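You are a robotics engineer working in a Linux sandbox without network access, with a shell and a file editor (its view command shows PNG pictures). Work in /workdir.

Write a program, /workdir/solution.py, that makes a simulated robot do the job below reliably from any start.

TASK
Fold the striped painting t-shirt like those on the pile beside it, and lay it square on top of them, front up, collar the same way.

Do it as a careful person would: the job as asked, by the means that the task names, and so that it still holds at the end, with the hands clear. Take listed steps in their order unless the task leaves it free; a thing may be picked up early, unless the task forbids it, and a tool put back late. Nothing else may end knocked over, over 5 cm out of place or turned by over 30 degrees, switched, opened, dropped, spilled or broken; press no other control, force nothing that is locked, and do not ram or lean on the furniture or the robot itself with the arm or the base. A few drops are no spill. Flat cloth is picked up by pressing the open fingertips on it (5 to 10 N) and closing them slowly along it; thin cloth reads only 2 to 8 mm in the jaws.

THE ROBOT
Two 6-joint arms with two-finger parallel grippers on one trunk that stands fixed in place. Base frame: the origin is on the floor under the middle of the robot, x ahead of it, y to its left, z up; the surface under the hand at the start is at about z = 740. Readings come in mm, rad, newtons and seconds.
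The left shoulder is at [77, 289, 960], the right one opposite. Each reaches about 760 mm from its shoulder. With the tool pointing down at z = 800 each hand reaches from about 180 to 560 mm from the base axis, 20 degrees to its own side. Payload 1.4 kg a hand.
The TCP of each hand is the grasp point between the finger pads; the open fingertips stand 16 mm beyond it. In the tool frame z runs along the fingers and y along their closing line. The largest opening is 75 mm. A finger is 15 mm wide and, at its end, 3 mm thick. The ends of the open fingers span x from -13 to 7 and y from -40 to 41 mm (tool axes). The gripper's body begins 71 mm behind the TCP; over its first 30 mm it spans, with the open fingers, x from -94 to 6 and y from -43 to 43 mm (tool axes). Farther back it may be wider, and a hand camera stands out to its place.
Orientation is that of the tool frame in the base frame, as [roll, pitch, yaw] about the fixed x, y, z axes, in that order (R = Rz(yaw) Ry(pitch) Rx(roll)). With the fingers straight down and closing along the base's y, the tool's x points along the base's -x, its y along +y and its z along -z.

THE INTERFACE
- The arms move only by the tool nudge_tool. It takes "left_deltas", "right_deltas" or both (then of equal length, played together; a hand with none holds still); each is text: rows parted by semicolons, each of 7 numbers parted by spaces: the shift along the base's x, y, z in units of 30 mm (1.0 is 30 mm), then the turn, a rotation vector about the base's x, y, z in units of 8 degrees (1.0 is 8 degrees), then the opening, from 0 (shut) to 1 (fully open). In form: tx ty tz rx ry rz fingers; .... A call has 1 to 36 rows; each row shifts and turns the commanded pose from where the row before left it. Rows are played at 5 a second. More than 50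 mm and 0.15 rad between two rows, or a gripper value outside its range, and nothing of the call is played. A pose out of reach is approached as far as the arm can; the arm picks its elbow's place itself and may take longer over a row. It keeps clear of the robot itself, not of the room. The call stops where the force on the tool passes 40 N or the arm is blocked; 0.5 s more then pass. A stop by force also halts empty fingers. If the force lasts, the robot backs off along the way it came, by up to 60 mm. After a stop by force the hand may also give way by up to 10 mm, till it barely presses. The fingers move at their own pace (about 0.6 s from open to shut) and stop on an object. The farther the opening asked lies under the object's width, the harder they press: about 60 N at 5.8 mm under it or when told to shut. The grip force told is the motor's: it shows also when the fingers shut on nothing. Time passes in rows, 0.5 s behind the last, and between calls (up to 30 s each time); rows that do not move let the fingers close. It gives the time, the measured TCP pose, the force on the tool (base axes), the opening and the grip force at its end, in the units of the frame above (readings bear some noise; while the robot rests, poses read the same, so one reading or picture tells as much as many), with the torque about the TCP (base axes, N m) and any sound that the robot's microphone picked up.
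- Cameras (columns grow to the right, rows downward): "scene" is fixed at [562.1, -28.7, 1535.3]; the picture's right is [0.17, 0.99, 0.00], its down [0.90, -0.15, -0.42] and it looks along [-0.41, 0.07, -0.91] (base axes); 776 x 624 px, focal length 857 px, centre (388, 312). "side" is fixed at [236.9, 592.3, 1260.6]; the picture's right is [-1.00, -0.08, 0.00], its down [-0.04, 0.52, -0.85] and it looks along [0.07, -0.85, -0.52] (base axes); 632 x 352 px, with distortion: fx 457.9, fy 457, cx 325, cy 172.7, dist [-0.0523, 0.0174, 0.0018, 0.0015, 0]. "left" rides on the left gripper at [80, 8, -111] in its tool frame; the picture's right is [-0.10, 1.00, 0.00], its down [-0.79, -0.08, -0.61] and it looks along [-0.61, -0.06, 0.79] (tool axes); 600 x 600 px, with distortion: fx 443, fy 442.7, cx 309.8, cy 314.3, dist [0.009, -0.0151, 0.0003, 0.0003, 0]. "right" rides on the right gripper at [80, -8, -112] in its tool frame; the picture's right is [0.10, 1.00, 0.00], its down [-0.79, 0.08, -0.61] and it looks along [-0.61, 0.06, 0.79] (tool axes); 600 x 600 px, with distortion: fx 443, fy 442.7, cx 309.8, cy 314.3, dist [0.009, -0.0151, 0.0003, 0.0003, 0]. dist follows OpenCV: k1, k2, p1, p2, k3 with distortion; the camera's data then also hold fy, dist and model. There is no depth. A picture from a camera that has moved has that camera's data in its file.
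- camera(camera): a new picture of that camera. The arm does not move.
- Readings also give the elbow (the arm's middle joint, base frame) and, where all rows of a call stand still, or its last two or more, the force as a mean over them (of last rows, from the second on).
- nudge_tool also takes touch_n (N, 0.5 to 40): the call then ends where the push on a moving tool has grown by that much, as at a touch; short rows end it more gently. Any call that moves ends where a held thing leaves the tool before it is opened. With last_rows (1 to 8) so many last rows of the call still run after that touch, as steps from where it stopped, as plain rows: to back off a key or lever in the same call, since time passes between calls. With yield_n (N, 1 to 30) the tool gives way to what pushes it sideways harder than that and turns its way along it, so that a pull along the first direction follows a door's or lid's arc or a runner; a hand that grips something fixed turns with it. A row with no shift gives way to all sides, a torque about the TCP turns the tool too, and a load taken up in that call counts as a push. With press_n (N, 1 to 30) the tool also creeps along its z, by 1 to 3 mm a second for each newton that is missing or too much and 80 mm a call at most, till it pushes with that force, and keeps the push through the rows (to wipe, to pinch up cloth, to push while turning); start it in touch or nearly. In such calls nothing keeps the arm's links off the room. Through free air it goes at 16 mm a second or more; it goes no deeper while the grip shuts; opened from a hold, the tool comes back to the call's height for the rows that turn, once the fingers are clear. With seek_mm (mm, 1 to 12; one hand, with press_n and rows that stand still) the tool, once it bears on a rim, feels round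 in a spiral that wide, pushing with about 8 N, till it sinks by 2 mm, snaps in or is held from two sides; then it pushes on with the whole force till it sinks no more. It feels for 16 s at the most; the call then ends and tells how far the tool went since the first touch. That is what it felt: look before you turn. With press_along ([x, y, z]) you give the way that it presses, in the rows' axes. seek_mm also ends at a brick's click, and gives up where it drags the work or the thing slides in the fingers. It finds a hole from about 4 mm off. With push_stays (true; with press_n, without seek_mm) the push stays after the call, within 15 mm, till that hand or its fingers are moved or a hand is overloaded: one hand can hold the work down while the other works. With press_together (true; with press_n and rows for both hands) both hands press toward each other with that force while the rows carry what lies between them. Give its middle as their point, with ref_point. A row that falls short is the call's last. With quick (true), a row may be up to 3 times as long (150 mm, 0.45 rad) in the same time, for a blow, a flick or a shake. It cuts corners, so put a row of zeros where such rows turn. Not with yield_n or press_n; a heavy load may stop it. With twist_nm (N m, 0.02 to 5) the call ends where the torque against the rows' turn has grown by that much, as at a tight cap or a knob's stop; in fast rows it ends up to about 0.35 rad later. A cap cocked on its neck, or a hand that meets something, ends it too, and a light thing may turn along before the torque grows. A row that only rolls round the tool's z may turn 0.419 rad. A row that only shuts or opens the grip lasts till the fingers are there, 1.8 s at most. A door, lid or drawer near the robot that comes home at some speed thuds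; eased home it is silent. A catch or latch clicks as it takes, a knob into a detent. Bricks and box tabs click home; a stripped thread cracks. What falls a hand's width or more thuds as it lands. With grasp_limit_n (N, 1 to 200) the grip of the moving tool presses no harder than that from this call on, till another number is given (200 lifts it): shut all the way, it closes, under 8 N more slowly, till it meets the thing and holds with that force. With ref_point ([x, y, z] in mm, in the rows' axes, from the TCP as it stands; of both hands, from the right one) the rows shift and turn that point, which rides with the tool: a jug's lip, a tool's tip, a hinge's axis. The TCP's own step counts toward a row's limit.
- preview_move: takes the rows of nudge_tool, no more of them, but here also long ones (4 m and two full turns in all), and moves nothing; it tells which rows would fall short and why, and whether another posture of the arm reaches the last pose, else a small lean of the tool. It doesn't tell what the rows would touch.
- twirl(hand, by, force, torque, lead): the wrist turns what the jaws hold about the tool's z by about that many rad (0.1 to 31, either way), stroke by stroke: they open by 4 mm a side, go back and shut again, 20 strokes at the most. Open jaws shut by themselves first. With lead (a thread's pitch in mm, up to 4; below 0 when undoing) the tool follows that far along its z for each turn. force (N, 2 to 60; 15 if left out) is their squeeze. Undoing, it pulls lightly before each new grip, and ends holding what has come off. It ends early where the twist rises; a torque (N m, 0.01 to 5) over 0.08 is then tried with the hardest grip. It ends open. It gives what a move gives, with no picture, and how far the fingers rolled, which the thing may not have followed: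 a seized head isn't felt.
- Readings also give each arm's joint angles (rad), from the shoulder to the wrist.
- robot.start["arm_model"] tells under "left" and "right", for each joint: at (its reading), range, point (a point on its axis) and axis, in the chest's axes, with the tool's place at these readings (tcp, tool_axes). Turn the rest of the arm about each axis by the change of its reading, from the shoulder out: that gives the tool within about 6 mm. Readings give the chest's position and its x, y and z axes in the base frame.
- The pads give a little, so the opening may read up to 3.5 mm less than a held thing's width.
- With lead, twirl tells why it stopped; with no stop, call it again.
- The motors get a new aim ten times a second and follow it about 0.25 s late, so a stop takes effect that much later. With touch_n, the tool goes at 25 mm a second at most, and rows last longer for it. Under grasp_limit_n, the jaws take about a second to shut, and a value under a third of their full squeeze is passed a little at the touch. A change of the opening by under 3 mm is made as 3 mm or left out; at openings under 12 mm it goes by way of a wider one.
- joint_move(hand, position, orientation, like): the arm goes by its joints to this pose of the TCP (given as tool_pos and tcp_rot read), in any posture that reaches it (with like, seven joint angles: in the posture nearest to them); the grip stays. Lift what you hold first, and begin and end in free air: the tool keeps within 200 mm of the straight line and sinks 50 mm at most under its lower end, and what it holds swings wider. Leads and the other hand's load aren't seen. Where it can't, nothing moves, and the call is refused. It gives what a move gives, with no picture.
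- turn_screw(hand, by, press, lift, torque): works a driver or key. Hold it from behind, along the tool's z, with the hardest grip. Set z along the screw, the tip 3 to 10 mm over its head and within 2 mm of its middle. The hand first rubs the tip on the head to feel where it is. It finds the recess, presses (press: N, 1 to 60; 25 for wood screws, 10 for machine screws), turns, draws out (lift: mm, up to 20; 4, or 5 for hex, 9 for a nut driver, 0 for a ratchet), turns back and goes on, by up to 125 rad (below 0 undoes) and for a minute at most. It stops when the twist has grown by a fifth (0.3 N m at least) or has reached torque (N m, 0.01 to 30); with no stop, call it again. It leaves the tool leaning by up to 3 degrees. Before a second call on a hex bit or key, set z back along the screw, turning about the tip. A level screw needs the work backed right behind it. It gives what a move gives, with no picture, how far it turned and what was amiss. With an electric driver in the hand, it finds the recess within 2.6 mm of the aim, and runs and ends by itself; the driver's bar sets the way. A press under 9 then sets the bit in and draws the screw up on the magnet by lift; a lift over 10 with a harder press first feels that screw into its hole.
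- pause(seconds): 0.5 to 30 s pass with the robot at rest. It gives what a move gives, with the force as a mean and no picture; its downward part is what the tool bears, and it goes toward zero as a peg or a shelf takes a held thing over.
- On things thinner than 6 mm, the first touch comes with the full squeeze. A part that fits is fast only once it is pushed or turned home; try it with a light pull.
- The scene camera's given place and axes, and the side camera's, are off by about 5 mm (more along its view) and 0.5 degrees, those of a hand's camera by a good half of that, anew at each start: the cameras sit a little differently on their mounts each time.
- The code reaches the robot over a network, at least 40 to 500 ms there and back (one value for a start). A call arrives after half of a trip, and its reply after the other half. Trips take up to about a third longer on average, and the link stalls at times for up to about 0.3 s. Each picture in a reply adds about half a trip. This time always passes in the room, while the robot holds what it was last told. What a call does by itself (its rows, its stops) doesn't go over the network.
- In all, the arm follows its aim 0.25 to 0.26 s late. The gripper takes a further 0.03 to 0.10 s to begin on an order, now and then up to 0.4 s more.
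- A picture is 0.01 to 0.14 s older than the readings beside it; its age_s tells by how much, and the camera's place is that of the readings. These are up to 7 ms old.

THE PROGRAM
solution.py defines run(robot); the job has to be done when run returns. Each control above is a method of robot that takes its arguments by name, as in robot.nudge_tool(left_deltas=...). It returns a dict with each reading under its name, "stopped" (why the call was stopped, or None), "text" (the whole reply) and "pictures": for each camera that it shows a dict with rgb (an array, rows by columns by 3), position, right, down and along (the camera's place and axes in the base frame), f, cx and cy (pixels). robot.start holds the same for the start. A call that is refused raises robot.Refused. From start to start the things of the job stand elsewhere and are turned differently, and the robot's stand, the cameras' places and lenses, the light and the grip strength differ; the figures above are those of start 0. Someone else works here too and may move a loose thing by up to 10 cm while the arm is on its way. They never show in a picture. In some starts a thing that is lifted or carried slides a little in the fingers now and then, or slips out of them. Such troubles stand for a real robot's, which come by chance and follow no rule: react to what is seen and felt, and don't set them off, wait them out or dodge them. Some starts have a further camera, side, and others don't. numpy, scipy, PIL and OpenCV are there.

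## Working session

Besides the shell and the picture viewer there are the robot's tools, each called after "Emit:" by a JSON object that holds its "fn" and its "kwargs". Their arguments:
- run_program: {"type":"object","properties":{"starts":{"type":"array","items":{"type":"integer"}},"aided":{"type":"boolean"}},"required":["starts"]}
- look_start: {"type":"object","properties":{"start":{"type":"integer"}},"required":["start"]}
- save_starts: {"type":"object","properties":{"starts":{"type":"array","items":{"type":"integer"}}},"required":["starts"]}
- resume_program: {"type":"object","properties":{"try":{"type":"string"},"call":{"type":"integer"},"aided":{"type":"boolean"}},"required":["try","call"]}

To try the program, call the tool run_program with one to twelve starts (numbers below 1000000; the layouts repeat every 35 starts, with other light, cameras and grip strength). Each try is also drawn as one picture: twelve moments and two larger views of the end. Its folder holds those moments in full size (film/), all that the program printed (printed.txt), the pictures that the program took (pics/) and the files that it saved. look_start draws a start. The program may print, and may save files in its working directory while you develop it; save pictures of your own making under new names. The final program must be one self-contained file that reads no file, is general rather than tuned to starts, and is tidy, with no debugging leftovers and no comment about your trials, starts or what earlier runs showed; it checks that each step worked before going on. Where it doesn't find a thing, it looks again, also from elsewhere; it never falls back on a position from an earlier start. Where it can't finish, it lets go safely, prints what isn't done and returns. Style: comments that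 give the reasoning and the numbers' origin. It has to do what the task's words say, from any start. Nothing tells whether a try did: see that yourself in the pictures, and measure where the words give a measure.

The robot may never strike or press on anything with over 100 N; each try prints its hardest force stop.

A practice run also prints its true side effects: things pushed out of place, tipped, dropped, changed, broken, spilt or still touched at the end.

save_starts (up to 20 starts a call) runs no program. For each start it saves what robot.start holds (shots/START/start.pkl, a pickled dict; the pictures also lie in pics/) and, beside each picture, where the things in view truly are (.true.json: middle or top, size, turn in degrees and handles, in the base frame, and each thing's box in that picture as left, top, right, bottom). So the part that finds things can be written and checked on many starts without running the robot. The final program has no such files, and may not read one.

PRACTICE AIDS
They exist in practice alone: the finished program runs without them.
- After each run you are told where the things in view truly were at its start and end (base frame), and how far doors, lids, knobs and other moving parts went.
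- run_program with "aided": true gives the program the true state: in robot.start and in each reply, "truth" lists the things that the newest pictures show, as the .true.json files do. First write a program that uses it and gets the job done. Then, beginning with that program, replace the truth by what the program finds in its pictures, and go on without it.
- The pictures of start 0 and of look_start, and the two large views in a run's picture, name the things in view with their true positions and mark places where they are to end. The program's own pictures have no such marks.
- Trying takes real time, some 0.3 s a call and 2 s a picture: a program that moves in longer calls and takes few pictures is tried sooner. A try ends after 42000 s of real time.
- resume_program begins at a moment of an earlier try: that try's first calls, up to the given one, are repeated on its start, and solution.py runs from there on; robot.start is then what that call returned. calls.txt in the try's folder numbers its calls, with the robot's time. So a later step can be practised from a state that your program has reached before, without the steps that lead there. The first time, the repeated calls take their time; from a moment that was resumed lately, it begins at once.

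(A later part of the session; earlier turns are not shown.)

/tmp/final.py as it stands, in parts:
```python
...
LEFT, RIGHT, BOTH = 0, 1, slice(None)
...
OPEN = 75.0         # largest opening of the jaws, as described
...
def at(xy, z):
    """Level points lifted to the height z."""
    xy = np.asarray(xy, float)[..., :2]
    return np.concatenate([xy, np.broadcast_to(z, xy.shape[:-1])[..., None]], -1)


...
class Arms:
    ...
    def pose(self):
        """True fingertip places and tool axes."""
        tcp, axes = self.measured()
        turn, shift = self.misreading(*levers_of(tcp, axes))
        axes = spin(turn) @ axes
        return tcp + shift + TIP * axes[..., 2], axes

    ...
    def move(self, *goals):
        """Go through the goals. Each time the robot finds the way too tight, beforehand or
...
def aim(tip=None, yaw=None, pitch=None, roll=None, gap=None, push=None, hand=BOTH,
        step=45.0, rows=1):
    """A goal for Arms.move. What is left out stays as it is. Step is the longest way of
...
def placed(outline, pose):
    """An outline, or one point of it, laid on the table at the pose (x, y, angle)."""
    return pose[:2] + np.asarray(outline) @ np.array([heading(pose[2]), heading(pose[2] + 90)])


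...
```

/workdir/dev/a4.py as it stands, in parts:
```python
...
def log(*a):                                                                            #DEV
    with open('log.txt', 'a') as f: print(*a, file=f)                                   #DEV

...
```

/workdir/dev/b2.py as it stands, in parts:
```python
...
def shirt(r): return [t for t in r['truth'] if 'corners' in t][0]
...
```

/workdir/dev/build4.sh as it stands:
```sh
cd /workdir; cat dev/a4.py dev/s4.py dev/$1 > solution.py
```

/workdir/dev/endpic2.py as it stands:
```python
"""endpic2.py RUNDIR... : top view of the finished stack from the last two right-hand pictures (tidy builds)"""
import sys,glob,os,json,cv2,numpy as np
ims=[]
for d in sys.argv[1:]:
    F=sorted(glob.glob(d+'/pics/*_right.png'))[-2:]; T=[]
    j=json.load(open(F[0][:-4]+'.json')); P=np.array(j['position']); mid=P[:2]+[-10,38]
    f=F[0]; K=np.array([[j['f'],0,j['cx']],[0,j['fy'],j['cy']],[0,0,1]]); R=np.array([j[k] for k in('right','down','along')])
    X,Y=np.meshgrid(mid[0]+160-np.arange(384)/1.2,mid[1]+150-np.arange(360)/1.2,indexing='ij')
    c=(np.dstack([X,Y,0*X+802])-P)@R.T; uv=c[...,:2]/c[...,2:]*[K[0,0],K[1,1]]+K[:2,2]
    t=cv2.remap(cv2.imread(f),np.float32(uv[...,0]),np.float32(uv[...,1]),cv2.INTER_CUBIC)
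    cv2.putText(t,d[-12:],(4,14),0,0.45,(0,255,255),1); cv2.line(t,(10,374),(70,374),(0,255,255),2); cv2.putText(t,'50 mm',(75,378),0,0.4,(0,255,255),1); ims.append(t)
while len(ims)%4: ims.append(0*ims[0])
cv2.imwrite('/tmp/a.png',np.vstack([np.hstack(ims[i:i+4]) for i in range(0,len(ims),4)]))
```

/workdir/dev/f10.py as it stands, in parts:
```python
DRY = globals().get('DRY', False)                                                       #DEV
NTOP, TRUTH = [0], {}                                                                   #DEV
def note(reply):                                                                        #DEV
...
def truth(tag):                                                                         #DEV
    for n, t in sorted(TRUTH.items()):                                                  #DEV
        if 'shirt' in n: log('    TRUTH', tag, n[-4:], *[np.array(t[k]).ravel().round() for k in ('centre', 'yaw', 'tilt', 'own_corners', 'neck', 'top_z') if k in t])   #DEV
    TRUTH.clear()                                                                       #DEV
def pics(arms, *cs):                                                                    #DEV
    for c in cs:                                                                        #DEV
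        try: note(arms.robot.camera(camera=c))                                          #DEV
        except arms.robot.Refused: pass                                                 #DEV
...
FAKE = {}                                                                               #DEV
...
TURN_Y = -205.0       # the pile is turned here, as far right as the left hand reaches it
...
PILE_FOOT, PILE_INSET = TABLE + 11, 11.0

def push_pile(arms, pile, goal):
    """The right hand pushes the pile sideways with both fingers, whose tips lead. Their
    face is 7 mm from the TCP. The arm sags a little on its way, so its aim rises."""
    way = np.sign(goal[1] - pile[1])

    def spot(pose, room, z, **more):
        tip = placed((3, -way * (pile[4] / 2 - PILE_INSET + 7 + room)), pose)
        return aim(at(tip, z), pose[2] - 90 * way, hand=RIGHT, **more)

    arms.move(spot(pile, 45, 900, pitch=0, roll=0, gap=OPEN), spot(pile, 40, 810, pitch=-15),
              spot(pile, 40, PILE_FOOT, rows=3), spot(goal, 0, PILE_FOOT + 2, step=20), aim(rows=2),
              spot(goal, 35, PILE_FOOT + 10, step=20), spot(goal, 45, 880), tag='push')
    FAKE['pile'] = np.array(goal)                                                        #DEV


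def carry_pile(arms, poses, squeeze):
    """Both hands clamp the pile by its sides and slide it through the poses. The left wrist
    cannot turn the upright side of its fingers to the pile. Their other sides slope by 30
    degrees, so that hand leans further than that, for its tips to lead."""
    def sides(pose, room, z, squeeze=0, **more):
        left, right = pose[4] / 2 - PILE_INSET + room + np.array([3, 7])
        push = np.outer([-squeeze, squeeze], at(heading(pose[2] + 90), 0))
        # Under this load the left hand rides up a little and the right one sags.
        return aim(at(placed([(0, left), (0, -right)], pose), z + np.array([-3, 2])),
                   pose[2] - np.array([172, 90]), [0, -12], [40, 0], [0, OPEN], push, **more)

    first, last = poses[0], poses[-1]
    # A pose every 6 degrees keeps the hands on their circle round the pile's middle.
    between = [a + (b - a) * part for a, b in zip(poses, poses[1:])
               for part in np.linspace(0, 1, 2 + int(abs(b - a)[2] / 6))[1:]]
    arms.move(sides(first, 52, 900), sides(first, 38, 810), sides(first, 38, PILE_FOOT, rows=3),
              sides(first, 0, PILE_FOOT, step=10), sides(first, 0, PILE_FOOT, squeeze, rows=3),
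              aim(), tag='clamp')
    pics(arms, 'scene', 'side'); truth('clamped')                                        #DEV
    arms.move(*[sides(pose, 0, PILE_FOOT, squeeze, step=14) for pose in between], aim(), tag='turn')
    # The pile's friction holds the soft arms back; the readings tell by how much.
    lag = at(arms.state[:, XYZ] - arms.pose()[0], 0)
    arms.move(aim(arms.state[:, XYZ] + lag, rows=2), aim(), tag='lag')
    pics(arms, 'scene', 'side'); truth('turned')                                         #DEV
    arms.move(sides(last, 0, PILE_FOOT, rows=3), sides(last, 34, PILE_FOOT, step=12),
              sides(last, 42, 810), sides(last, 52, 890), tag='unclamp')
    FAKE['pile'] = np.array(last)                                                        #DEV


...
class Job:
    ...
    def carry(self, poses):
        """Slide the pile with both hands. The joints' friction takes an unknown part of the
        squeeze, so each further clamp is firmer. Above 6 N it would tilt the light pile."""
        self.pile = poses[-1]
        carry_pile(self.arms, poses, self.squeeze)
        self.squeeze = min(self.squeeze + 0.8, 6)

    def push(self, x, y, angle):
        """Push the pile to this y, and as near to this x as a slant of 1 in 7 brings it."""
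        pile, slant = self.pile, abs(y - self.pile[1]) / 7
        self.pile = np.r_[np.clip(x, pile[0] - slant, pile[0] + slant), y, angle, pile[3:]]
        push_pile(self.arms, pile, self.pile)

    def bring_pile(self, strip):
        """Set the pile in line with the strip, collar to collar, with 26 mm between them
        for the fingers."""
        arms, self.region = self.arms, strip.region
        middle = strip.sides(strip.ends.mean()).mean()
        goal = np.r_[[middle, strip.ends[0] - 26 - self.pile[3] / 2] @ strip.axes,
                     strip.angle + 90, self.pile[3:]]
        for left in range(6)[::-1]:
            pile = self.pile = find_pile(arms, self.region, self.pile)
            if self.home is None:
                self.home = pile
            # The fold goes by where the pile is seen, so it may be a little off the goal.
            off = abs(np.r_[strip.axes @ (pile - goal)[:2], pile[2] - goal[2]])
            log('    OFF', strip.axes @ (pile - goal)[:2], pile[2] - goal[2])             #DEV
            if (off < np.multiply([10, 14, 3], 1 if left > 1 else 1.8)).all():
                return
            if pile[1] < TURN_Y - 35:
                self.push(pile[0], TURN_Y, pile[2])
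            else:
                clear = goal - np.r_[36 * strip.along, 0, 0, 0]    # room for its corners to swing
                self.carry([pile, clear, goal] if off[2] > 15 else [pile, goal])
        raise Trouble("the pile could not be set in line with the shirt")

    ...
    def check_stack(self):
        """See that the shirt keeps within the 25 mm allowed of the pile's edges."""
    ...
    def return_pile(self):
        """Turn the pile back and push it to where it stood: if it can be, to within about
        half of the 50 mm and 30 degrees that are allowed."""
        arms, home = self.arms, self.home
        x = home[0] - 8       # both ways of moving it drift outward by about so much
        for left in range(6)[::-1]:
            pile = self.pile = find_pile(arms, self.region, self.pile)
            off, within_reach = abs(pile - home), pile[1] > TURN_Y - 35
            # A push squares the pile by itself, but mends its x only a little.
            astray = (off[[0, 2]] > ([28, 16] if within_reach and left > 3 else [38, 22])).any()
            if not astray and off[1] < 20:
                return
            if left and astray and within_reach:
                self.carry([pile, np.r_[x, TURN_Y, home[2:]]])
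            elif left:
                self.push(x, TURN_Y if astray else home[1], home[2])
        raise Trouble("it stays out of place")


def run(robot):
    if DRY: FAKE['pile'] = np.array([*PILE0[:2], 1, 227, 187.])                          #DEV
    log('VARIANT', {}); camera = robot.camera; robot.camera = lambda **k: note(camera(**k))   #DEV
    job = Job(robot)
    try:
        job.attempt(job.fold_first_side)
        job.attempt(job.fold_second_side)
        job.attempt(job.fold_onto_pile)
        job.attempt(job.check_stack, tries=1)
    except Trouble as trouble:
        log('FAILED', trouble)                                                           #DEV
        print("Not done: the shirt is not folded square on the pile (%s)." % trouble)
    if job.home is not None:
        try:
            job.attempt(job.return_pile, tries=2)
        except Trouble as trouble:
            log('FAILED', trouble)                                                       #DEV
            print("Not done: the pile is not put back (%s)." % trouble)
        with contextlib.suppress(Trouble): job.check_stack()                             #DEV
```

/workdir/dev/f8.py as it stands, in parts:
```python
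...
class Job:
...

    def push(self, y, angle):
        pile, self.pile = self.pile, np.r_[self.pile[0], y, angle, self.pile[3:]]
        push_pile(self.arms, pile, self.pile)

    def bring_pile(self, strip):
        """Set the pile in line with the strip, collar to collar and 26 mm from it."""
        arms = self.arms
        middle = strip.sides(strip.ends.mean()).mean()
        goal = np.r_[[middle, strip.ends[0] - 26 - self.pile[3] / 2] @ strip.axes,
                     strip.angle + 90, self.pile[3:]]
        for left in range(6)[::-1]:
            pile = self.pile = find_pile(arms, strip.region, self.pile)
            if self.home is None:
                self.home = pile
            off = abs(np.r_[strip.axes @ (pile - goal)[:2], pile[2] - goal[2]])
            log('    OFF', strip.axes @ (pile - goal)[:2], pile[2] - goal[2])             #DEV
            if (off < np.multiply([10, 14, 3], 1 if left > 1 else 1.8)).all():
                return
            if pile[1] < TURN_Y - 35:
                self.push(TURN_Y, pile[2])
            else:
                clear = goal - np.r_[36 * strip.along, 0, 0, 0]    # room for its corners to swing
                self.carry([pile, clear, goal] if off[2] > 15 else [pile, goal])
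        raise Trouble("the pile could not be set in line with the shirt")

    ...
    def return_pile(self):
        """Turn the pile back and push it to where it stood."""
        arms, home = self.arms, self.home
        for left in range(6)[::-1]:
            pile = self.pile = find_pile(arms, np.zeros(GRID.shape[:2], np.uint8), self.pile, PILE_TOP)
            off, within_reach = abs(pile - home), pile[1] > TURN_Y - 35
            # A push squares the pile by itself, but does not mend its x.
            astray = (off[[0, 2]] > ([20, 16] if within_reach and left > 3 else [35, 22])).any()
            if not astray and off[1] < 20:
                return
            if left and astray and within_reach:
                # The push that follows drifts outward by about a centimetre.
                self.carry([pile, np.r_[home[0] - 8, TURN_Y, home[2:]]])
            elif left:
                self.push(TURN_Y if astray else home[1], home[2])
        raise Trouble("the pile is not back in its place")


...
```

```bash
cd /workdir; cp dev/f10.py dev/f11.py; python3 - <<'E'
p='/workdir/dev/f11.py'; s=open(p).read()
a=s.index('def push_pile('); b=s.index('def carry_pile(')
s=s[:a]+'''def skim(arms, goals):
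    """Go through goals close above the table, a call for each. The arms sag by anything up
    to a centimetre, while the tips have only 6 mm each way between digging into the table
    and riding over the lower shirt. So each aim is raised by what the readings show the
    last one to lack. Returns how far the next would be raised."""
    lift = np.zeros(2)
    for goal, step, rows in goals:
        arms.move((goal + np.outer(lift, np.eye(10)[2]), step, rows), tag='skim')
        log('    SKIM want', goal[:, 2], 'lift', lift, 'tips', arms.pose()[0].ravel())    #DEV
        lift = np.clip(lift + np.nan_to_num(goal[:, 2] - arms.pose()[0][:, 2]), -8, 14)
    return lift


def push_pile(arms, pile, goal):
    """The right hand pushes the pile sideways with both fingers, whose tips lead. Their
    face is 7 mm from the TCP."""
    way = np.sign(goal[1] - pile[1])

    def spot(pose, room, z, **more):
        tip = placed((3, -way * (pile[4] / 2 - PILE_INSET + 7 + room)), pose)
        return aim(at(tip, z), pose[2] - 90 * way, hand=RIGHT, **more)

    arms.move(spot(pile, 45, 900, pitch=0, roll=0, gap=OPEN), spot(pile, 40, 810, pitch=-15),
              spot(pile, 40, PILE_FOOT + 5, rows=3), tag='to push')
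    legs = np.linspace(pile, goal, 2 + int(abs(goal[1] - pile[1]) / 50))
    lift = skim(arms, [spot(pile, 20, PILE_FOOT + 5, step=10)]
                + [spot(pose, 0, PILE_FOOT, step=18) for pose in legs])[RIGHT]
    arms.move(spot(goal, 35, PILE_FOOT + lift + 12, step=20), spot(goal, 45, 880), tag='pushed')
    FAKE['pile'] = np.array(goal)                                                        #DEV


'''+s[b:]
old=s[s.index("        # Under this load the left hand rides up"):s.index("    pics(arms, 'scene', 'side'); truth('clamped')")]
new='''        return aim(at(placed([(0, left), (0, -right)], pose), z),
                   pose[2] - np.array([172, 90]), [0, -12], [40, 0], [0, OPEN], push, **more)

    first, last = poses[0], poses[-1]
    # A pose every 6 degrees keeps the hands on their circle round the pile's middle.
    between = [a + (b - a) * part for a, b in zip(poses, poses[1:])
               for part in np.linspace(0, 1, 2 + int(abs(b - a)[2] / 6))[1:]]
    arms.move(sides(first, 52, 900), sides(first, 38, 810), sides(first, 38, PILE_FOOT + 5, rows=3),
              tag='to clamp')
    # Under the squeeze the left hand rides up a little, so it starts lower.
    foot = PILE_FOOT + np.array([-2, 1])
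    foot = foot + skim(arms, [sides(first, 19, PILE_FOOT + 5, step=10),
                              sides(first, 0, foot, step=10)])
    arms.move(sides(first, 0, foot, squeeze, rows=3), aim(), tag='clamp')
    log('    CLAMP z', arms.pose()[0][:, 2])                                             #DEV
'''
s=s.replace(old,new)
s=s.replace("sides(pose, 0, PILE_FOOT, squeeze, step=14) for pose in between], aim(), tag='turn')","sides(pose, 0, foot, squeeze, step=14) for pose in between], aim(), tag='turn')\n    log('    TURNED z', arms.pose()[0][:, 2])                                            #DEV")
s=s.replace("arms.move(sides(last, 0, PILE_FOOT, rows=3), sides(last, 34, PILE_FOOT, step=12),","arms.move(sides(last, 0, foot, rows=3), sides(last, 34, foot + 3, step=12),")
a=s.index("    def push(self, x, y, angle):"); b=s.index("    def bring_pile(")
s=s[:a]+'''    def push(self, y, angle):
        """Push the pile straight to this y."""
        pile, self.pile = self.pile, np.r_[self.pile[0], y, angle, self.pile[3:]]
        push_pile(self.arms, pile, self.pile)

'''+s[b:]
s=s.replace("self.push(pile[0], TURN_Y, pile[2])","self.push(TURN_Y, pile[2])")
s=s.replace("self.push(x, TURN_Y if astray else home[1], home[2])","self.push(TURN_Y if astray else home[1], home[2])")
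s=s.replace("        x = home[0] - 8       # both ways of moving it drift outward by about so much\n","")
s=s.replace("""                self.carry([pile, np.r_[x, TURN_Y, home[2:]]])""","""                # Both ways of moving it drift outward, together by about a centimetre.
                self.carry([pile, np.r_[home[0] - 10, TURN_Y, home[2:]]])""")
s=s.replace("# A push squares the pile by itself, but mends its x only a little.","# A push squares the pile by itself, but does not mend its x.")
# light dev build: no extra pictures
s=s.replace("def pics(arms, *cs):                                                                    #DEV\n","def pics(arms, *cs):                                                                    #DEV\n    if LIGHT: return                                                                    #DEV\n")
s=s.replace("DRY = globals().get('DRY', False)                                                       #DEV\n","DRY = globals().get('DRY', False); LIGHT = True                                         #DEV\n")
s=s.replace("        with contextlib.suppress(Trouble): job.check_stack()                             #DEV","")
open(p,'w').write(s.rstrip()+'\n')
E
diff dev/f10.py dev/f11.py; bash dev/build4.sh f11.py; python3 dev/dry3.py 1,2,22,5 '!!|FAILED|TROUBLE|SKIM' | cut -c1-170 | head -60
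```

```text
1c1
< DRY = globals().get('DRY', False)                                                       #DEV
---
> DRY = globals().get('DRY', False); LIGHT = True                                         #DEV
11a12
>     if LIGHT: return                                                                    #DEV
277a279,291
> def skim(arms, goals):
>     """Go through goals close above the table, a call for each. The arms sag by anything up
>     to a centimetre, while the tips have only 6 mm each way between digging into the table
>     and riding over the lower shirt. So each aim is raised by what the readings show the
>     last one to lack. Returns how far the next would be raised."""
>     lift = np.zeros(2)
>     for goal, step, rows in goals:
>         arms.move((goal + np.outer(lift, np.eye(10)[2]), step, rows), tag='skim')
>         log('    SKIM want', goal[:, 2], 'lift', lift, 'tips', arms.pose()[0].ravel())    #DEV
>         lift = np.clip(lift + np.nan_to_num(goal[:, 2] - arms.pose()[0][:, 2]), -8, 14)
>     return lift
> 
> 
280c294
<     face is 7 mm from the TCP. The arm sags a little on its way, so its aim rises."""
---
>     face is 7 mm from the TCP."""
288,289c302,306
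<               spot(pile, 40, PILE_FOOT, rows=3), spot(goal, 0, PILE_FOOT + 2, step=20), aim(rows=2),
<               spot(goal, 35, PILE_FOOT + 10, step=20), spot(goal, 45, 880), tag='push')
---
>               spot(pile, 40, PILE_FOOT + 5, rows=3), tag='to push')
>     legs = np.linspace(pile, goal, 2 + int(abs(goal[1] - pile[1]) / 50))
>     lift = skim(arms, [spot(pile, 20, PILE_FOOT + 5, step=10)]
>                 + [spot(pose, 0, PILE_FOOT, step=18) for pose in legs])[RIGHT]
>     arms.move(spot(goal, 35, PILE_FOOT + lift + 12, step=20), spot(goal, 45, 880), tag='pushed')
300,301c317
<         # Under this load the left hand rides up a little and the right one sags.
<         return aim(at(placed([(0, left), (0, -right)], pose), z + np.array([-3, 2])),
---
>         return aim(at(placed([(0, left), (0, -right)], pose), z),
308,310c324,331
<     arms.move(sides(first, 52, 900), sides(first, 38, 810), sides(first, 38, PILE_FOOT, rows=3),
<               sides(first, 0, PILE_FOOT, step=10), sides(first, 0, PILE_FOOT, squeeze, rows=3),
<               aim(), tag='clamp')
---
>     arms.move(sides(first, 52, 900), sides(first, 38, 810), sides(first, 38, PILE_FOOT + 5, rows=3),
>               tag='to clamp')
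>     # Under the squeeze the left hand rides up a little, so it starts lower.
>     foot = PILE_FOOT + np.array([-2, 1])
>     foot = foot + skim(arms, [sides(first, 19, PILE_FOOT + 5, step=10),
>                               sides(first, 0, foot, step=10)])
>     arms.move(sides(first, 0, foot, squeeze, rows=3), aim(), tag='clamp')
>     log('    CLAMP z', arms.pose()[0][:, 2])                                             #DEV
312c333,334
<     arms.move(*[sides(pose, 0, PILE_FOOT, squeeze, step=14) for pose in between], aim(), tag='turn')
---
>     arms.move(*[sides(pose, 0, foot, squeeze, step=14) for pose in between], aim(), tag='turn')
>     log('    TURNED z', arms.pose()[0][:, 2])                                            #DEV
317c339
<     arms.move(sides(last, 0, PILE_FOOT, rows=3), sides(last, 34, PILE_FOOT, step=12),
---
>     arms.move(sides(last, 0, foot, rows=3), sides(last, 34, foot + 3, step=12),
470,473c492,494
<     def push(self, x, y, angle):
<         """Push the pile to this y, and as near to this x as a slant of 1 in 7 brings it."""
<         pile, slant = self.pile, abs(y - self.pile[1]) / 7
<         self.pile = np.r_[np.clip(x, pile[0] - slant, pile[0] + slant), y, angle, pile[3:]]
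---
>     def push(self, y, angle):
>         """Push the pile straight to this y."""
>         pile, self.pile = self.pile, np.r_[self.pile[0], y, angle, self.pile[3:]]
493c514
<                 self.push(pile[0], TURN_Y, pile[2])
---
>                 self.push(TURN_Y, pile[2])
578d598
<         x = home[0] - 8       # both ways of moving it drift outward by about so much
582c602
<             # A push squares the pile by itself, but mends its x only a little.
---
>             # A push squares the pile by itself, but does not mend its x.
587c607,608
<                 self.carry([pile, np.r_[x, TURN_Y, home[2:]]])
---
>                 # Both ways of moving it drift outward, together by about a centimetre.
>                 self.carry([pile, np.r_[home[0] - 10, TURN_Y, home[2:]]])
589c610
<                 self.push(x, TURN_Y if astray else home[1], home[2])
---
>                 self.push(TURN_Y if astray else home[1], home[2])
611d631
<         with contextlib.suppress(Trouble): job.check_stack()                             #DEV
1 time 215 cpu 9.0
    SKIM want [ nan 756.] lift [0. 0.] tips [ 360.   240.  1000.   334.9 -534.4  756. ]
    SKIM want [ nan 751.] lift [ 0. -0.] tips [ 360.   240.  1000.   334.6 -514.4  751. ]
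    SKIM want [ nan 751.] lift [ 0. -0.] tips [ 360.   240.  1000.   334.6 -470.4  751. ]
    SKIM want [ nan 751.] lift [ 0. -0.] tips [ 360.   240.  1000.   334.6 -426.4  751. ]
    SKIM want [ nan 751.] lift [ 0. -0.] tips [ 360.   240.  1000.   334.6 -382.4  751. ]
    SKIM want [ nan 751.] lift [ 0. -0.] tips [ 360.   240.  1000.   334.6 -338.4  751. ]
    SKIM want [ nan 751.] lift [ 0. -0.] tips [ 360.   240.  1000.   334.6 -294.4  751. ]
    SKIM want [756. 756.] lift [0. 0.] tips [ 328.2 -100.5  756.   331.9 -313.5  756. ]
    SKIM want [749. 752.] lift [-0. -0.] tips [ 328.5 -119.5  749.   331.6 -294.5  752. ]
    SKIM want [756. 756.] lift [0. 0.] tips [ 325.5 -158.6  756.   533.1 -206.5  756. ]
    SKIM want [749. 752.] lift [-0. -0.] tips [ 344.  -162.9  749.   514.6 -202.2  752. ]
    SKIM want [ nan 756.] lift [0. 0.] tips [ 360.   240.  1000.   321.1  -95.5  756. ]
    SKIM want [ nan 751.] lift [0. 0.] tips [ 360.   240.  1000.   321.4 -115.5  751. ]
    SKIM want [ nan 751.] lift [0. 0.] tips [ 360.   240.  1000.   321.4 -159.5  751. ]
    SKIM want [ nan 751.] lift [0. 0.] tips [ 360.   240.  1000.   321.4 -203.5  751. ]
    SKIM want [ nan 751.] lift [0. 0.] tips [ 360.   240.  1000.   321.4 -247.5  751. ]
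    SKIM want [ nan 751.] lift [ 0. -0.] tips [ 360.   240.  1000.   321.4 -291.5  751. ]
    SKIM want [ nan 751.] lift [ 0. -0.] tips [ 360.   240.  1000.   321.4 -335.5  751. ]
2 time 218 cpu 9.3
    SKIM want [ nan 756.] lift [0. 0.] tips [ 360.   240.  1000.   334.9 -584.4  756. ]
    SKIM want [ nan 751.] lift [ 0. -0.] tips [ 360.   240.  1000.   334.6 -564.4  751. ]
    SKIM want [ nan 751.] lift [ 0. -0.] tips [ 360.   240.  1000.   334.6 -519.4  751. ]
    SKIM want [ nan 751.] lift [ 0. -0.] tips [ 360.   240.  1000.   334.6 -474.4  751. ]
    SKIM want [ nan 751.] lift [ 0. -0.] tips [ 360.   240.  1000.   334.6 -429.4  751. ]
    SKIM want [ nan 751.] lift [ 0. -0.] tips [ 360.   240.  1000.   334.6 -384.4  751. ]
    SKIM want [ nan 751.] lift [ 0. -0.] tips [ 360.   240.  1000.   334.6 -339.4  751. ]
    SKIM want [ nan 751.] lift [ 0. -0.] tips [ 360.   240.  1000.   334.6 -294.4  751. ]
    SKIM want [756. 756.] lift [0. 0.] tips [ 328.2 -100.5  756.   331.9 -313.5  756. ]
    SKIM want [749. 752.] lift [-0. -0.] tips [ 328.5 -119.5  749.   331.6 -294.5  752. ]
    SKIM want [756. 756.] lift [0. 0.] tips [ 325.5 -158.6  756.   533.1 -206.5  756. ]
    SKIM want [749. 752.] lift [-0. -0.] tips [ 344.  -162.9  749.   514.5 -202.2  752. ]
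    SKIM want [ nan 756.] lift [0. 0.] tips [ 360.   240.  1000.   321.1  -95.5  756. ]
    SKIM want [ nan 751.] lift [0. 0.] tips [ 360.   240.  1000.   321.4 -115.5  751. ]
    SKIM want [ nan 751.] lift [0. 0.] tips [ 360.   240.  1000.   321.4 -160.5  751. ]
    SKIM want [ nan 751.] lift [0. 0.] tips [ 360.   240.  1000.   321.4 -205.5  751. ]
    SKIM want [ nan 751.] lift [0. 0.] tips [ 360.   240.  1000.   321.4 -250.5  751. ]
    SKIM want [ nan 751.] lift [0. 0.] tips [ 360.   240.  1000.   321.4 -295.5  751. ]
    SKIM want [ nan 751.] lift [0. 0.] tips [ 360.   240.  1000.   321.4 -340.5  751. ]
    SKIM want [ nan 751.] lift [0. 0.] tips [ 360.   240.  1000.   321.4 -385.5  751. ]
22 time 215 cpu 8.9
    SKIM want [ nan 756.] lift [0. 0.] tips [ 360.   240.  1000.   334.9 -534.4  756. ]
    SKIM want [ nan 751.] lift [ 0. -0.] tips [ 360.   240.  1000.   334.6 -514.4  751. ]
    SKIM want [ nan 751.] lift [ 0. -0.] tips [ 360.   240.  1000.   334.6 -470.4  751. ]
    SKIM want [ nan 751.] lift [ 0. -0.] tips [ 360.   240.  1000.   334.6 -426.4  751. ]
    SKIM want [ nan 751.] lift [ 0. -0.] tips [ 360.   240.  1000.   334.6 -382.4  751. ]
    SKIM want [ nan 751.] lift [ 0. -0.] tips [ 360.   240.  1000.   334.6 -338.4  751. ]
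    SKIM want [ nan 751.] lift [ 0. -0.] tips [ 360.   240.  1000.   334.6 -294.4  751. ]
    SKIM want [756. 756.] lift [0. 0.] tips [ 328.2 -100.5  756.   331.9 -313.5  756. ]
    SKIM want [749. 752.] lift [-0. -0.] tips [ 328.5 -119.5  749.   331.6 -294.5  752. ]
    SKIM want [756. 756.] lift [0. 0.] tips [ 325.5 -158.6  756.   533.1 -206.5  756. ]
    SKIM want [749. 752.] lift [-0. -0.] tips [ 344.  -162.9  749.   514.6 -202.2  752. ]
    SKIM want [ nan 756.] lift [0. 0.] tips [ 360.   240.  1000.   321.1  -95.5  756. ]
    SKIM want [ nan 751.] lift [ 0. -0.] tips [ 360.   240.  1000.   321.5 -115.5  751. ]
    SKIM want [ nan 751.] lift [ 0. -0.] tips [ 360.   240.  1000.   321.5 -159.5  751. ]
    SKIM want [ nan 751.] lift [ 0. -0.] tips [ 360.   240.  1000.   321.5 -203.5  751. ]
    SKIM want [ nan 751.] lift [ 0. -0.] tips [ 360.   240.  1000.   321.5 -247.5  751. ]
    SKIM want [ nan 751.] lift [ 0. -0.] tips [ 360.   240.  1000.   321.5 -291.5  751. ]
    SKIM want [ nan 751.] lift [ 0. -0.] tips [ 360.   240.  1000.   321.5 -335.5  751. ]
5 time 239 cpu 10.2
numpy/_core/fromnumeric.py:3860: RuntimeWarning: Mean of empty slice.
  return _methods._mean(a, axis=axis, dtype=dtype,
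numpy/_core/_methods.py:144: RuntimeWarning: invalid value encountered in divide
  ret = ret.dtype.type(ret / rcount)
```

Emit:
{"fn": "run_program", "kwargs": {"starts": [316,280,305,239,320,318,319,323,233,237,302,238], "aided": true}}

```text
start 316: the program ran to its end; ended at 222 s after 140 calls; force stops 0; side effects: none; picture: runs/022_start316/film.png
truly, at the start (base frame, mm): striped t-shirt middle [411.0, -8.0, 742.0], its own corners (two of the hem, then the upper outer ends) [[177.0, 155.0, 742.0], [183.0, -178.0, 742.0], [530.0, -258.0, 743.0], [522.0, 246.0, 743.0]], the middle of its top edge [614.0, -4.0, 742.0], 100% lying open; folded striped t-shirt middle [330.0, -425.0, 771.0], turned -89.0 degrees; folded striped t-shirt middle [340.0, -421.0, 750.0], turned -91.0 degrees
truly, at the end (base frame, mm): striped t-shirt middle [331.0, -425.0, 794.0], its own corners (two of the hem, then the upper outer ends) [[421.0, -394.0, 792.0], [409.0, -433.0, 788.0], [376.0, -382.0, 795.0], [337.0, -428.0, 790.0]], the middle of its top edge [441.0, -426.0, 798.0], 28% lying open; folded striped t-shirt middle [342.0, -427.0, 771.0], turned -90.0 degrees; folded striped t-shirt middle [357.0, -431.0, 750.0], turned -91.0 degrees

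start 280: the program ran to its end; ended at 246 s after 152 calls; force stops 0; side effects: none; picture: runs/022_start280/film.png
truly, at the start (base frame, mm): striped t-shirt middle [445.0, 49.0, 742.0], its own corners (two of the hem, then the upper outer ends) [[195.0, 185.0, 742.0], [236.0, -145.0, 742.0], [590.0, -187.0, 743.0], [528.0, 314.0, 743.0]], the middle of its top edge [646.0, 74.0, 742.0], 100% lying open; folded striped t-shirt middle [330.0, -425.0, 771.0], turned -89.0 degrees; folded striped t-shirt middle [340.0, -421.0, 750.0], turned -91.0 degrees
truly, at the end (base frame, mm): striped t-shirt middle [328.0, -430.0, 794.0], its own corners (two of the hem, then the upper outer ends) [[415.0, -395.0, 791.0], [416.0, -452.0, 789.0], [355.0, -376.0, 796.0], [377.0, -432.0, 786.0]], the middle of its top edge [439.0, -439.0, 783.0], 29% lying open; folded striped t-shirt middle [337.0, -422.0, 771.0], turned -91.0 degrees; folded striped t-shirt middle [351.0, -425.0, 750.0], turned -91.0 degrees

start 305: the program ran to its end; ended at 266 s after 133 calls; force stops 0; side effects: none; picture: runs/022_start305/film.png
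truly, at the start (base frame, mm): striped t-shirt middle [444.0, 118.0, 742.0], its own corners (two of the hem, then the upper outer ends) [[250.0, 326.0, 742.0], [184.0, 0.0, 742.0], [507.0, -152.0, 743.0], [606.0, 343.0, 743.0]], the middle of its top edge [643.0, 78.0, 742.0], 100% lying open; folded striped t-shirt middle [330.0, -375.0, 771.0], turned -89.0 degrees; folded striped t-shirt middle [340.0, -371.0, 750.0], turned -91.0 degrees
truly, at the end (base frame, mm): striped t-shirt middle [321.0, -378.0, 794.0], its own corners (two of the hem, then the upper outer ends) [[406.0, -365.0, 790.0], [411.0, -399.0, 789.0], [352.0, -326.0, 798.0], [383.0, -396.0, 794.0]], the middle of its top edge [431.0, -390.0, 783.0], 28% lying open; folded striped t-shirt middle [330.0, -375.0, 771.0], turned -91.0 degrees; folded striped t-shirt middle [345.0, -380.0, 750.0], turned -91.0 degrees

start 239: the program ran to its end; ended at 356 s after 201 calls; force stops 0; side effects: none; picture: runs/022_start239/film.png
truly, at the start (base frame, mm): striped t-shirt middle [460.0, 49.0, 742.0], its own corners (two of the hem, then the upper outer ends) [[194.0, 152.0, 742.0], [277.0, -170.0, 742.0], [634.0, -167.0, 743.0], [508.0, 322.0, 743.0]], the middle of its top edge [656.0, 99.0, 742.0], 100% lying open; folded striped t-shirt middle [330.0, -425.0, 771.0], turned -89.0 degrees; folded striped t-shirt middle [340.0, -421.0, 750.0], turned -91.0 degrees
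truly, at the end (base frame, mm): striped t-shirt middle [327.0, -430.0, 794.0], its own corners (two of the hem, then the upper outer ends) [[417.0, -395.0, 795.0], [421.0, -449.0, 792.0], [362.0, -393.0, 806.0], [360.0, -407.0, 792.0]], the middle of its top edge [433.0, -441.0, 787.0], 28% lying open; folded striped t-shirt middle [333.0, -431.0, 771.0], turned -90.0 degrees; folded striped t-shirt middle [345.0, -434.0, 750.0], turned -91.0 degrees

start 320: the program ran to its end; ended at 270 s after 162 calls; force stops 0; side effects: none; picture: runs/022_start320/film.png
truly, at the start (base frame, mm): striped t-shirt middle [455.0, 38.0, 742.0], its own corners (two of the hem, then the upper outer ends) [[176.0, 98.0, 742.0], [308.0, -207.0, 742.0], [660.0, -148.0, 743.0], [460.0, 315.0, 743.0]], the middle of its top edge [641.0, 118.0, 742.0], 100% lying open; folded striped t-shirt middle [330.0, -425.0, 771.0], turned -89.0 degrees; folded striped t-shirt middle [340.0, -421.0, 750.0], turned -91.0 degrees
truly, at the end (base frame, mm): striped t-shirt middle [316.0, -419.0, 795.0], its own corners (two of the hem, then the upper outer ends) [[402.0, -385.0, 792.0], [371.0, -418.0, 797.0], [335.0, -368.0, 802.0], [368.0, -391.0, 796.0]], the middle of its top edge [427.0, -438.0, 783.0], 28% lying open; folded striped t-shirt middle [319.0, -423.0, 771.0], turned -90.0 degrees; folded striped t-shirt middle [334.0, -426.0, 750.0], turned -91.0 degrees

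start 318: the program ran to its end; ended at 270 s after 176 calls; force stops 0; side effects: none; picture: runs/022_start318/film.png
truly, at the start (base frame, mm): striped t-shirt middle [484.0, -62.0, 742.0], its own corners (two of the hem, then the upper outer ends) [[239.0, 83.0, 742.0], [268.0, -249.0, 742.0], [621.0, -304.0, 743.0], [576.0, 199.0, 743.0]], the middle of its top edge [686.0, -44.0, 742.0], 100% lying open; folded striped t-shirt middle [380.0, -475.0, 771.0], turned -89.0 degrees; folded striped t-shirt middle [390.0, -471.0, 750.0], turned -91.0 degrees
truly, at the end (base frame, mm): striped t-shirt middle [382.0, -486.0, 793.0], its own corners (two of the hem, then the upper outer ends) [[469.0, -466.0, 796.0], [464.0, -515.0, 791.0], [428.0, -441.0, 800.0], [427.0, -483.0, 787.0]], the middle of its top edge [495.0, -494.0, 781.0], 28% lying open; folded striped t-shirt middle [376.0, -476.0, 771.0], turned -87.0 degrees; folded striped t-shirt middle [375.0, -477.0, 750.0], turned -90.0 degrees

start 319: the program ran to its end; ended at 237 s after 152 calls; force stops 0; side effects: none; picture: runs/022_start319/film.png
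truly, at the start (base frame, mm): striped t-shirt middle [473.0, 106.0, 742.0], its own corners (two of the hem, then the upper outer ends) [[222.0, 242.0, 742.0], [265.0, -89.0, 742.0], [619.0, -130.0, 743.0], [555.0, 371.0, 743.0]], the middle of its top edge [674.0, 132.0, 742.0], 100% lying open; folded striped t-shirt middle [330.0, -375.0, 771.0], turned -89.0 degrees; folded striped t-shirt middle [340.0, -371.0, 750.0], turned -91.0 degrees
truly, at the end (base frame, mm): striped t-shirt middle [336.0, -385.0, 794.0], its own corners (two of the hem, then the upper outer ends) [[436.0, -375.0, 792.0], [433.0, -411.0, 790.0], [392.0, -365.0, 796.0], [349.0, -336.0, 790.0]], the middle of its top edge [433.0, -389.0, 795.0], 29% lying open; folded striped t-shirt middle [337.0, -376.0, 771.0], turned -92.0 degrees; folded striped t-shirt middle [353.0, -381.0, 750.0], turned -91.0 degrees

start 323: the program ran to its end; ended at 295 s after 174 calls; force stops 0; side effects: none; picture: runs/022_start323/film.png
truly, at the start (base frame, mm): striped t-shirt middle [457.0, 64.0, 742.0], its own corners (two of the hem, then the upper outer ends) [[220.0, 223.0, 742.0], [232.0, -110.0, 742.0], [581.0, -184.0, 743.0], [563.0, 321.0, 743.0]], the middle of its top edge [660.0, 72.0, 742.0], 100% lying open; folded striped t-shirt middle [330.0, -425.0, 771.0], turned -89.0 degrees; folded striped t-shirt middle [340.0, -421.0, 750.0], turned -91.0 degrees
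truly, at the end (base frame, mm): striped t-shirt middle [339.0, -426.0, 794.0], its own corners (two of the hem, then the upper outer ends) [[429.0, -404.0, 795.0], [431.0, -459.0, 790.0], [380.0, -382.0, 799.0], [381.0, -414.0, 790.0]], the middle of its top edge [445.0, -432.0, 784.0], 29% lying open; folded striped t-shirt middle [336.0, -423.0, 771.0], turned -91.0 degrees; folded striped t-shirt middle [354.0, -427.0, 750.0], turned -91.0 degrees

start 233: the program ran to its end; ended at 293 s after 176 calls; force stops 0; side effects: none; picture: runs/022_start233/film.png
truly, at the start (base frame, mm): striped t-shirt middle [402.0, 40.0, 742.0], its own corners (two of the hem, then the upper outer ends) [[165.0, 199.0, 742.0], [176.0, -133.0, 742.0], [525.0, -208.0, 743.0], [509.0, 296.0, 743.0]], the middle of its top edge [605.0, 47.0, 742.0], 100% lying open; folded striped t-shirt middle [330.0, -425.0, 771.0], turned -89.0 degrees; folded striped t-shirt middle [340.0, -421.0, 750.0], turned -91.0 degrees
truly, at the end (base frame, mm): striped t-shirt middle [336.0, -433.0, 796.0], its own corners (two of the hem, then the upper outer ends) [[439.0, -409.0, 795.0], [411.0, -455.0, 795.0], [368.0, -386.0, 797.0], [388.0, -400.0, 791.0]], the middle of its top edge [368.0, -439.0, 836.0], 25% lying open; folded striped t-shirt middle [334.0, -426.0, 771.0], turned -89.0 degrees; folded striped t-shirt middle [342.0, -430.0, 750.0], turned -92.0 degrees

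start 237: the program ran to its end; ended at 266 s after 176 calls; force stops 0; side effects: none; picture: runs/022_start237/film.png
truly, at the start (base frame, mm): striped t-shirt middle [462.0, 12.0, 742.0], its own corners (two of the hem, then the upper outer ends) [[230.0, 177.0, 742.0], [231.0, -156.0, 742.0], [578.0, -240.0, 743.0], [576.0, 265.0, 743.0]], the middle of its top edge [665.0, 13.0, 742.0], 100% lying open; folded striped t-shirt middle [330.0, -425.0, 771.0], turned -89.0 degrees; folded striped t-shirt middle [340.0, -421.0, 750.0], turned -91.0 degrees
truly, at the end (base frame, mm): striped t-shirt middle [323.0, -417.0, 794.0], its own corners (two of the hem, then the upper outer ends) [[422.0, -386.0, 790.0], [413.0, -434.0, 791.0], [370.0, -398.0, 802.0], [371.0, -406.0, 791.0]], the middle of its top edge [425.0, -422.0, 788.0], 28% lying open; folded striped t-shirt middle [330.0, -421.0, 771.0], turned -91.0 degrees; folded striped t-shirt middle [350.0, -425.0, 750.0], turned -91.0 degrees

start 302: the program ran to its end; ended at 262 s after 135 calls; force stops 0; side effects: none; picture: runs/022_start302/film.png
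truly, at the start (base frame, mm): striped t-shirt middle [418.0, 42.0, 742.0], its own corners (two of the hem, then the upper outer ends) [[203.0, 229.0, 742.0], [172.0, -102.0, 742.0], [509.0, -220.0, 743.0], [556.0, 282.0, 743.0]], the middle of its top edge [620.0, 23.0, 742.0], 100% lying open; folded striped t-shirt middle [330.0, -425.0, 771.0], turned -89.0 degrees; folded striped t-shirt middle [340.0, -421.0, 750.0], turned -91.0 degrees
truly, at the end (base frame, mm): striped t-shirt middle [310.0, -422.0, 794.0], its own corners (two of the hem, then the upper outer ends) [[408.0, -374.0, 792.0], [398.0, -422.0, 787.0], [337.0, -396.0, 803.0], [342.0, -403.0, 786.0]], the middle of its top edge [413.0, -438.0, 791.0], 29% lying open; folded striped t-shirt middle [318.0, -426.0, 771.0], turned -89.0 degrees; folded striped t-shirt middle [334.0, -429.0, 750.0], turned -92.0 degrees

start 238: the program ran to its end; ended at 246 s after 158 calls; force stops 0; side effects: none; picture: runs/022_start238/film.png
truly, at the start (base frame, mm): striped t-shirt middle [422.0, 12.0, 742.0], its own corners (two of the hem, then the upper outer ends) [[188.0, 175.0, 742.0], [193.0, -158.0, 742.0], [541.0, -238.0, 743.0], [533.0, 266.0, 743.0]], the middle of its top edge [625.0, 16.0, 742.0], 100% lying open
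truly, at the end (base frame, mm): striped t-shirt middle [370.0, -468.0, 794.0], its own corners (two of the hem, then the upper outer ends) [[467.0, -426.0, 792.0], [461.0, -477.0, 788.0], [399.0, -411.0, 800.0], [417.0, -418.0, 792.0]], the middle of its top edge [479.0, -474.0, 784.0], 27% lying open; folded striped t-shirt middle [372.0, -471.0, 771.0], turned -89.0 degrees; folded striped t-shirt middle [386.0, -474.0, 750.0], turned -91.0 degrees
```

```bash
cd /workdir; cat > /tmp/h2.py <<'E'
import glob,re,numpy as np,sys
num=lambda s:[float(x) for x in re.findall(r'-?\d+\.?\d*',s)]
for d in sorted(glob.glob(sys.argv[1])):
    L=open(d+'/log.txt').read().split('\n'); out=''
    for l in L:
        if l.startswith(('.. to push','!! to push')): out+='\n   push '
        if l.startswith(('.. to clamp','!! to clamp')): out+='\n   clamp '
        if 'SKIM' in l:
            t=num(l.split('tips')[1]); f=num(l.split('lift')[1].split('tips')[0])
            out+=('%.0f(%+.0f) '%(t[5]-700,f[1])) if 'nan' in l else '[%.0f %.0f](%+.0f %+.0f) '%(t[2]-700,t[5]-700,*f)
        if 'CLAMP z' in l or 'TURNED z' in l: out+=l.strip()[0]+'[%.0f %.0f] '%tuple(np.array(num(l))-700)
        if 'TROUBLE' in l or 'FAILED' in l: out+='\n   '+l[:150]
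    print(d[-3:],out)
E
python3 /tmp/h2.py 'runs/022_*'
```

```text
233 
   push 54(+0) 51(+2) 51(+2) 51(+3) 51(+2) 51(+2) 52(+3) 
   clamp [59 54](+0 +0) [48 52](-3 +2) C[48 53] T[48 56] 
   clamp [57 57](+0 +0) [49 54](-1 -1) C[49 53] T[48 50] 
   clamp [57 57](+0 +0) [51 54](-1 -1) C[50 54] T[48 52] 
   clamp [57 56](+0 +0) [49 51](-1 -0) C[48 51] T[44 46] 
   push 53(+0) 51(+3) 49(+3) 52(+5) 51(+4) 52(+4) 51(+3) 
237 
   push 52(+0) 52(+4) 51(+2) 51(+2) 52(+3) 51(+2) 51(+2) 
   clamp [59 54](+0 +0) [48 52](-3 +2) C[48 53] T[48 56] 
   clamp [57 55](+0 +0) [50 54](-1 +1) C[50 52] T[48 46] 
   clamp [58 56](+0 +0) [50 52](-2 -0) C[50 48] T[46 44] 
   push 54(+0) 51(+2) 50(+2) 51(+4) 50(+3) 52(+4) 50(+3) 
238 
   push 52(+0) 50(+4) 52(+4) 50(+3) 51(+4) 52(+4) 52(+3) 51(+2) 
   clamp [57 53](+0 +0) [50 52](-1 +3) C[51 53] T[47 54] 
   clamp [57 55](+0 +0) [51 56](-1 +1) C[51 46] T[47 44] 
   clamp [58 58](+0 +0) [50 55](-2 -2) C[50 48] T[44 42] 
   push 52(+0) 52(+4) 50(+3) 52(+4) 50(+3) 50(+3) 51(+4) 51(+4) 
239 
   push 48(+0) 52(+8) 49(+7) 50(+9) 53(+9) 52(+7) 48(+6) 
   clamp [56 50](+0 +0) [48 52](-0 +6) C[48 53] T[46 50] 
   clamp [55 54](+0 +0) [51 54](+1 +2) C[48 46] T[46 42] 
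   clamp [56 53](+0 +0) [48 51](+0 +3) C[49 47] T[50 44] 
   clamp [54 53](+0 +0) [51 53](+2 +3) C[51 53] T[43 43] 
   push 49(+0) 50(+7) 51(+8) 52(+8) 50(+7) 51(+8) 52(+8) 
280 
   push 55(+0) 50(+1) 50(+2) 51(+3) 52(+3) 50(+2) 54(+3) 
   clamp [58 55](+0 +0) [48 52](-2 +1) C[49 54] T[49 54] 
   clamp [58 53](+0 +0) [48 58](-2 +3) C[48 53] T[44 46] 
   push 57(+0) 50(-1) 48(-0) 52(+3) 51(+2) 51(+2) 52(+2) 
302 
   push 49(+0) 50(+7) 52(+8) 51(+8) 53(+8) 52(+6) 49(+6) 
   clamp [54 51](+0 +0) [49 52](+2 +5) C[53 52] T[57 56] 
   clamp [53 49](+0 +0) [50 53](+3 +7) C[51 52] T[47 50] 
   push 47(+0) 52(+9) 51(+8) 52(+9) 50(+8) 52(+9) 51(+8) 
305 
   push 52(+0) 51(+4) 51(+3) 53(+4) 51(+2) 50(+2) 
   clamp [60 54](+0 +0) [47 52](-4 +2) C[47 53] T[47 55] 
   clamp [58 57](+0 +0) [48 52](-2 -1) C[49 48] T[47 46] 
   push 54(+0) 52(+2) 50(+1) 50(+2) 52(+3) 50(+2) 
316 
   push 54(+0) 50(+2) 50(+2) 54(+3) 50(+0) 50(+2) 51(+2) 
   clamp [58 53](+0 +0) [48 54](-2 +3) C[47 52] T[48 55] 
   clamp [59 60](+0 +0) [50 56](-3 -4) C[49 51] T[45 42] 
   push 56(+0) 51(-0) 51(-1) 51(-0) 52(-0) 50(-2) 52(-1) 
318 
   push 53(+0) 50(+3) 52(+4) 51(+4) 50(+3) 52(+4) 51(+2) 50(+2) 
   clamp [58 54](+0 +0) [49 52](-2 +2) C[48 54] T[49 60] 
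   clamp [57 57](+0 +0) [50 55](-1 -1) C[49 46] T[49 45] 
   clamp [59 55](+0 +0) [48 55](-3 +1) C[49 54] T[47 44] 
   push 55(+0) 50(+1) 50(+2) 51(+2) 51(+2) 51(+2) 52(+2) 52(+1) 
319 
   push 54(+0) 51(+2) 49(+2) 53(+4) 50(+2) 52(+3) 
   clamp [57 53](+0 +0) [49 53](-1 +3) C[49 53] T[47 54] 
   clamp [57 55](+0 +0) [50 54](-1 +1) C[49 53] T[46 45] 
   push 54(+0) 51(+2) 52(+3) 52(+2) 51(+1) 50(+0) 
320 
   push 56(+0) 51(-0) 49(+0) 50(+3) 54(+4) 49(+1) 50(+2) 
   clamp [57 55](+0 +0) [50 53](-1 +1) C[47 53] T[49 54] 
   clamp [58 55](+0 +0) [49 56](-2 +1) C[49 48] T[45 44] 
   push 55(+0) 51(+1) 49(+1) 52(+2) 50(+1) 51(+2) 52(+3) 
323 
   push 54(+0) 51(+2) 50(+2) 51(+3) 51(+2) 52(+3) 51(+2) 
   clamp [58 56](+0 +0) [49 52](-2 -0) C[48 52] T[49 55] 
   clamp [57 58](+0 +0) [50 54](-1 -2) C[49 44] T[49 44] 
   clamp [60 61](+0 +0) [50 53](-4 -5) C[50 45] T[44 44] 
   push 57(+0) 52(-1) 50(-2) 51(-0) 50(-0) 52(+0) 51(-0) 
```

```bash
cd /workdir; python3 dev/endpic2.py runs/022_start*; ls runs/022_start233; grep -E 'GRIP|S4 |HEM|RESULT|edge moved|pinch \[|CUT|OFF' runs/022_start233/log.txt | cut -c1-200
```

```text
calls.txt
film
film.png
log.txt
pics
printed.txt
solution.py
top01.pkl
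top01_cal.png
top02.pkl
top02_pile.png
top03.pkl
top03_shape.png
top04.pkl
top04_shape.png
top05.pkl
top05_pile.png
top06.pkl
top06_pile.png
top07.pkl
top07_pile.png
top08.pkl
top08_pile.png
top09.pkl
top09_pile.png
top10.pkl
top10_hem.png
top11.pkl
top11_done.png
top12.pkl
top12_pile.png
top13.pkl
top13_pile.png
top14.pkl
top14_pile.png
    pinch [202.  -50.5 556.8 -36.2] [-11.1 -30.4  -0.   11.2  17.    0. ]
    GRIP [3.2 3. ] lag [ 1.2 -0.2 -0.6  0.8]
    edge moved [ 2. -2.]
    pinch [420.8 418.3 281.2 161. ] [-101.2   -9.2   -0.    77.2    6.5   -0. ]
    GRIP [3.5 3.7] lag [ 1.6 -2.9  3.5 -5. ]
    OFF [ -66.8 -269.5] -77.43678666702426
    OFF [-102.2  -63.4] -75.74840544887317
    OFF [-7.2 -1.8] 4.501090814241024
    OFF [-9.   7.9] 4.2317215659906395
    OFF [-8.5  9.3] 2.046328896441281
    edge moved [14.  9.]
    pinch [399.2  20.4 549.1  -9.2] [-56.6  20.    7.   30.3  18.8   7. ]
    GRIP [4.1 3.5] lag [ 4.5  4.9 -6.2  9. ]
    S4 length 390 span 138 aside -4 skew -4.2
    HEM end 321 expected 324 swing -5 beside -1.00
.. S4 slack/stand/table/gap [  8.  87. 124.  15.] spare 0 of 15 end [ 375.  -89.  821.  -17.   25.  -34.  510. -119.  819.   29.    9.  -25.]
    RESULT [ 6.5 -3.2] [-10.9   4.7]
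```

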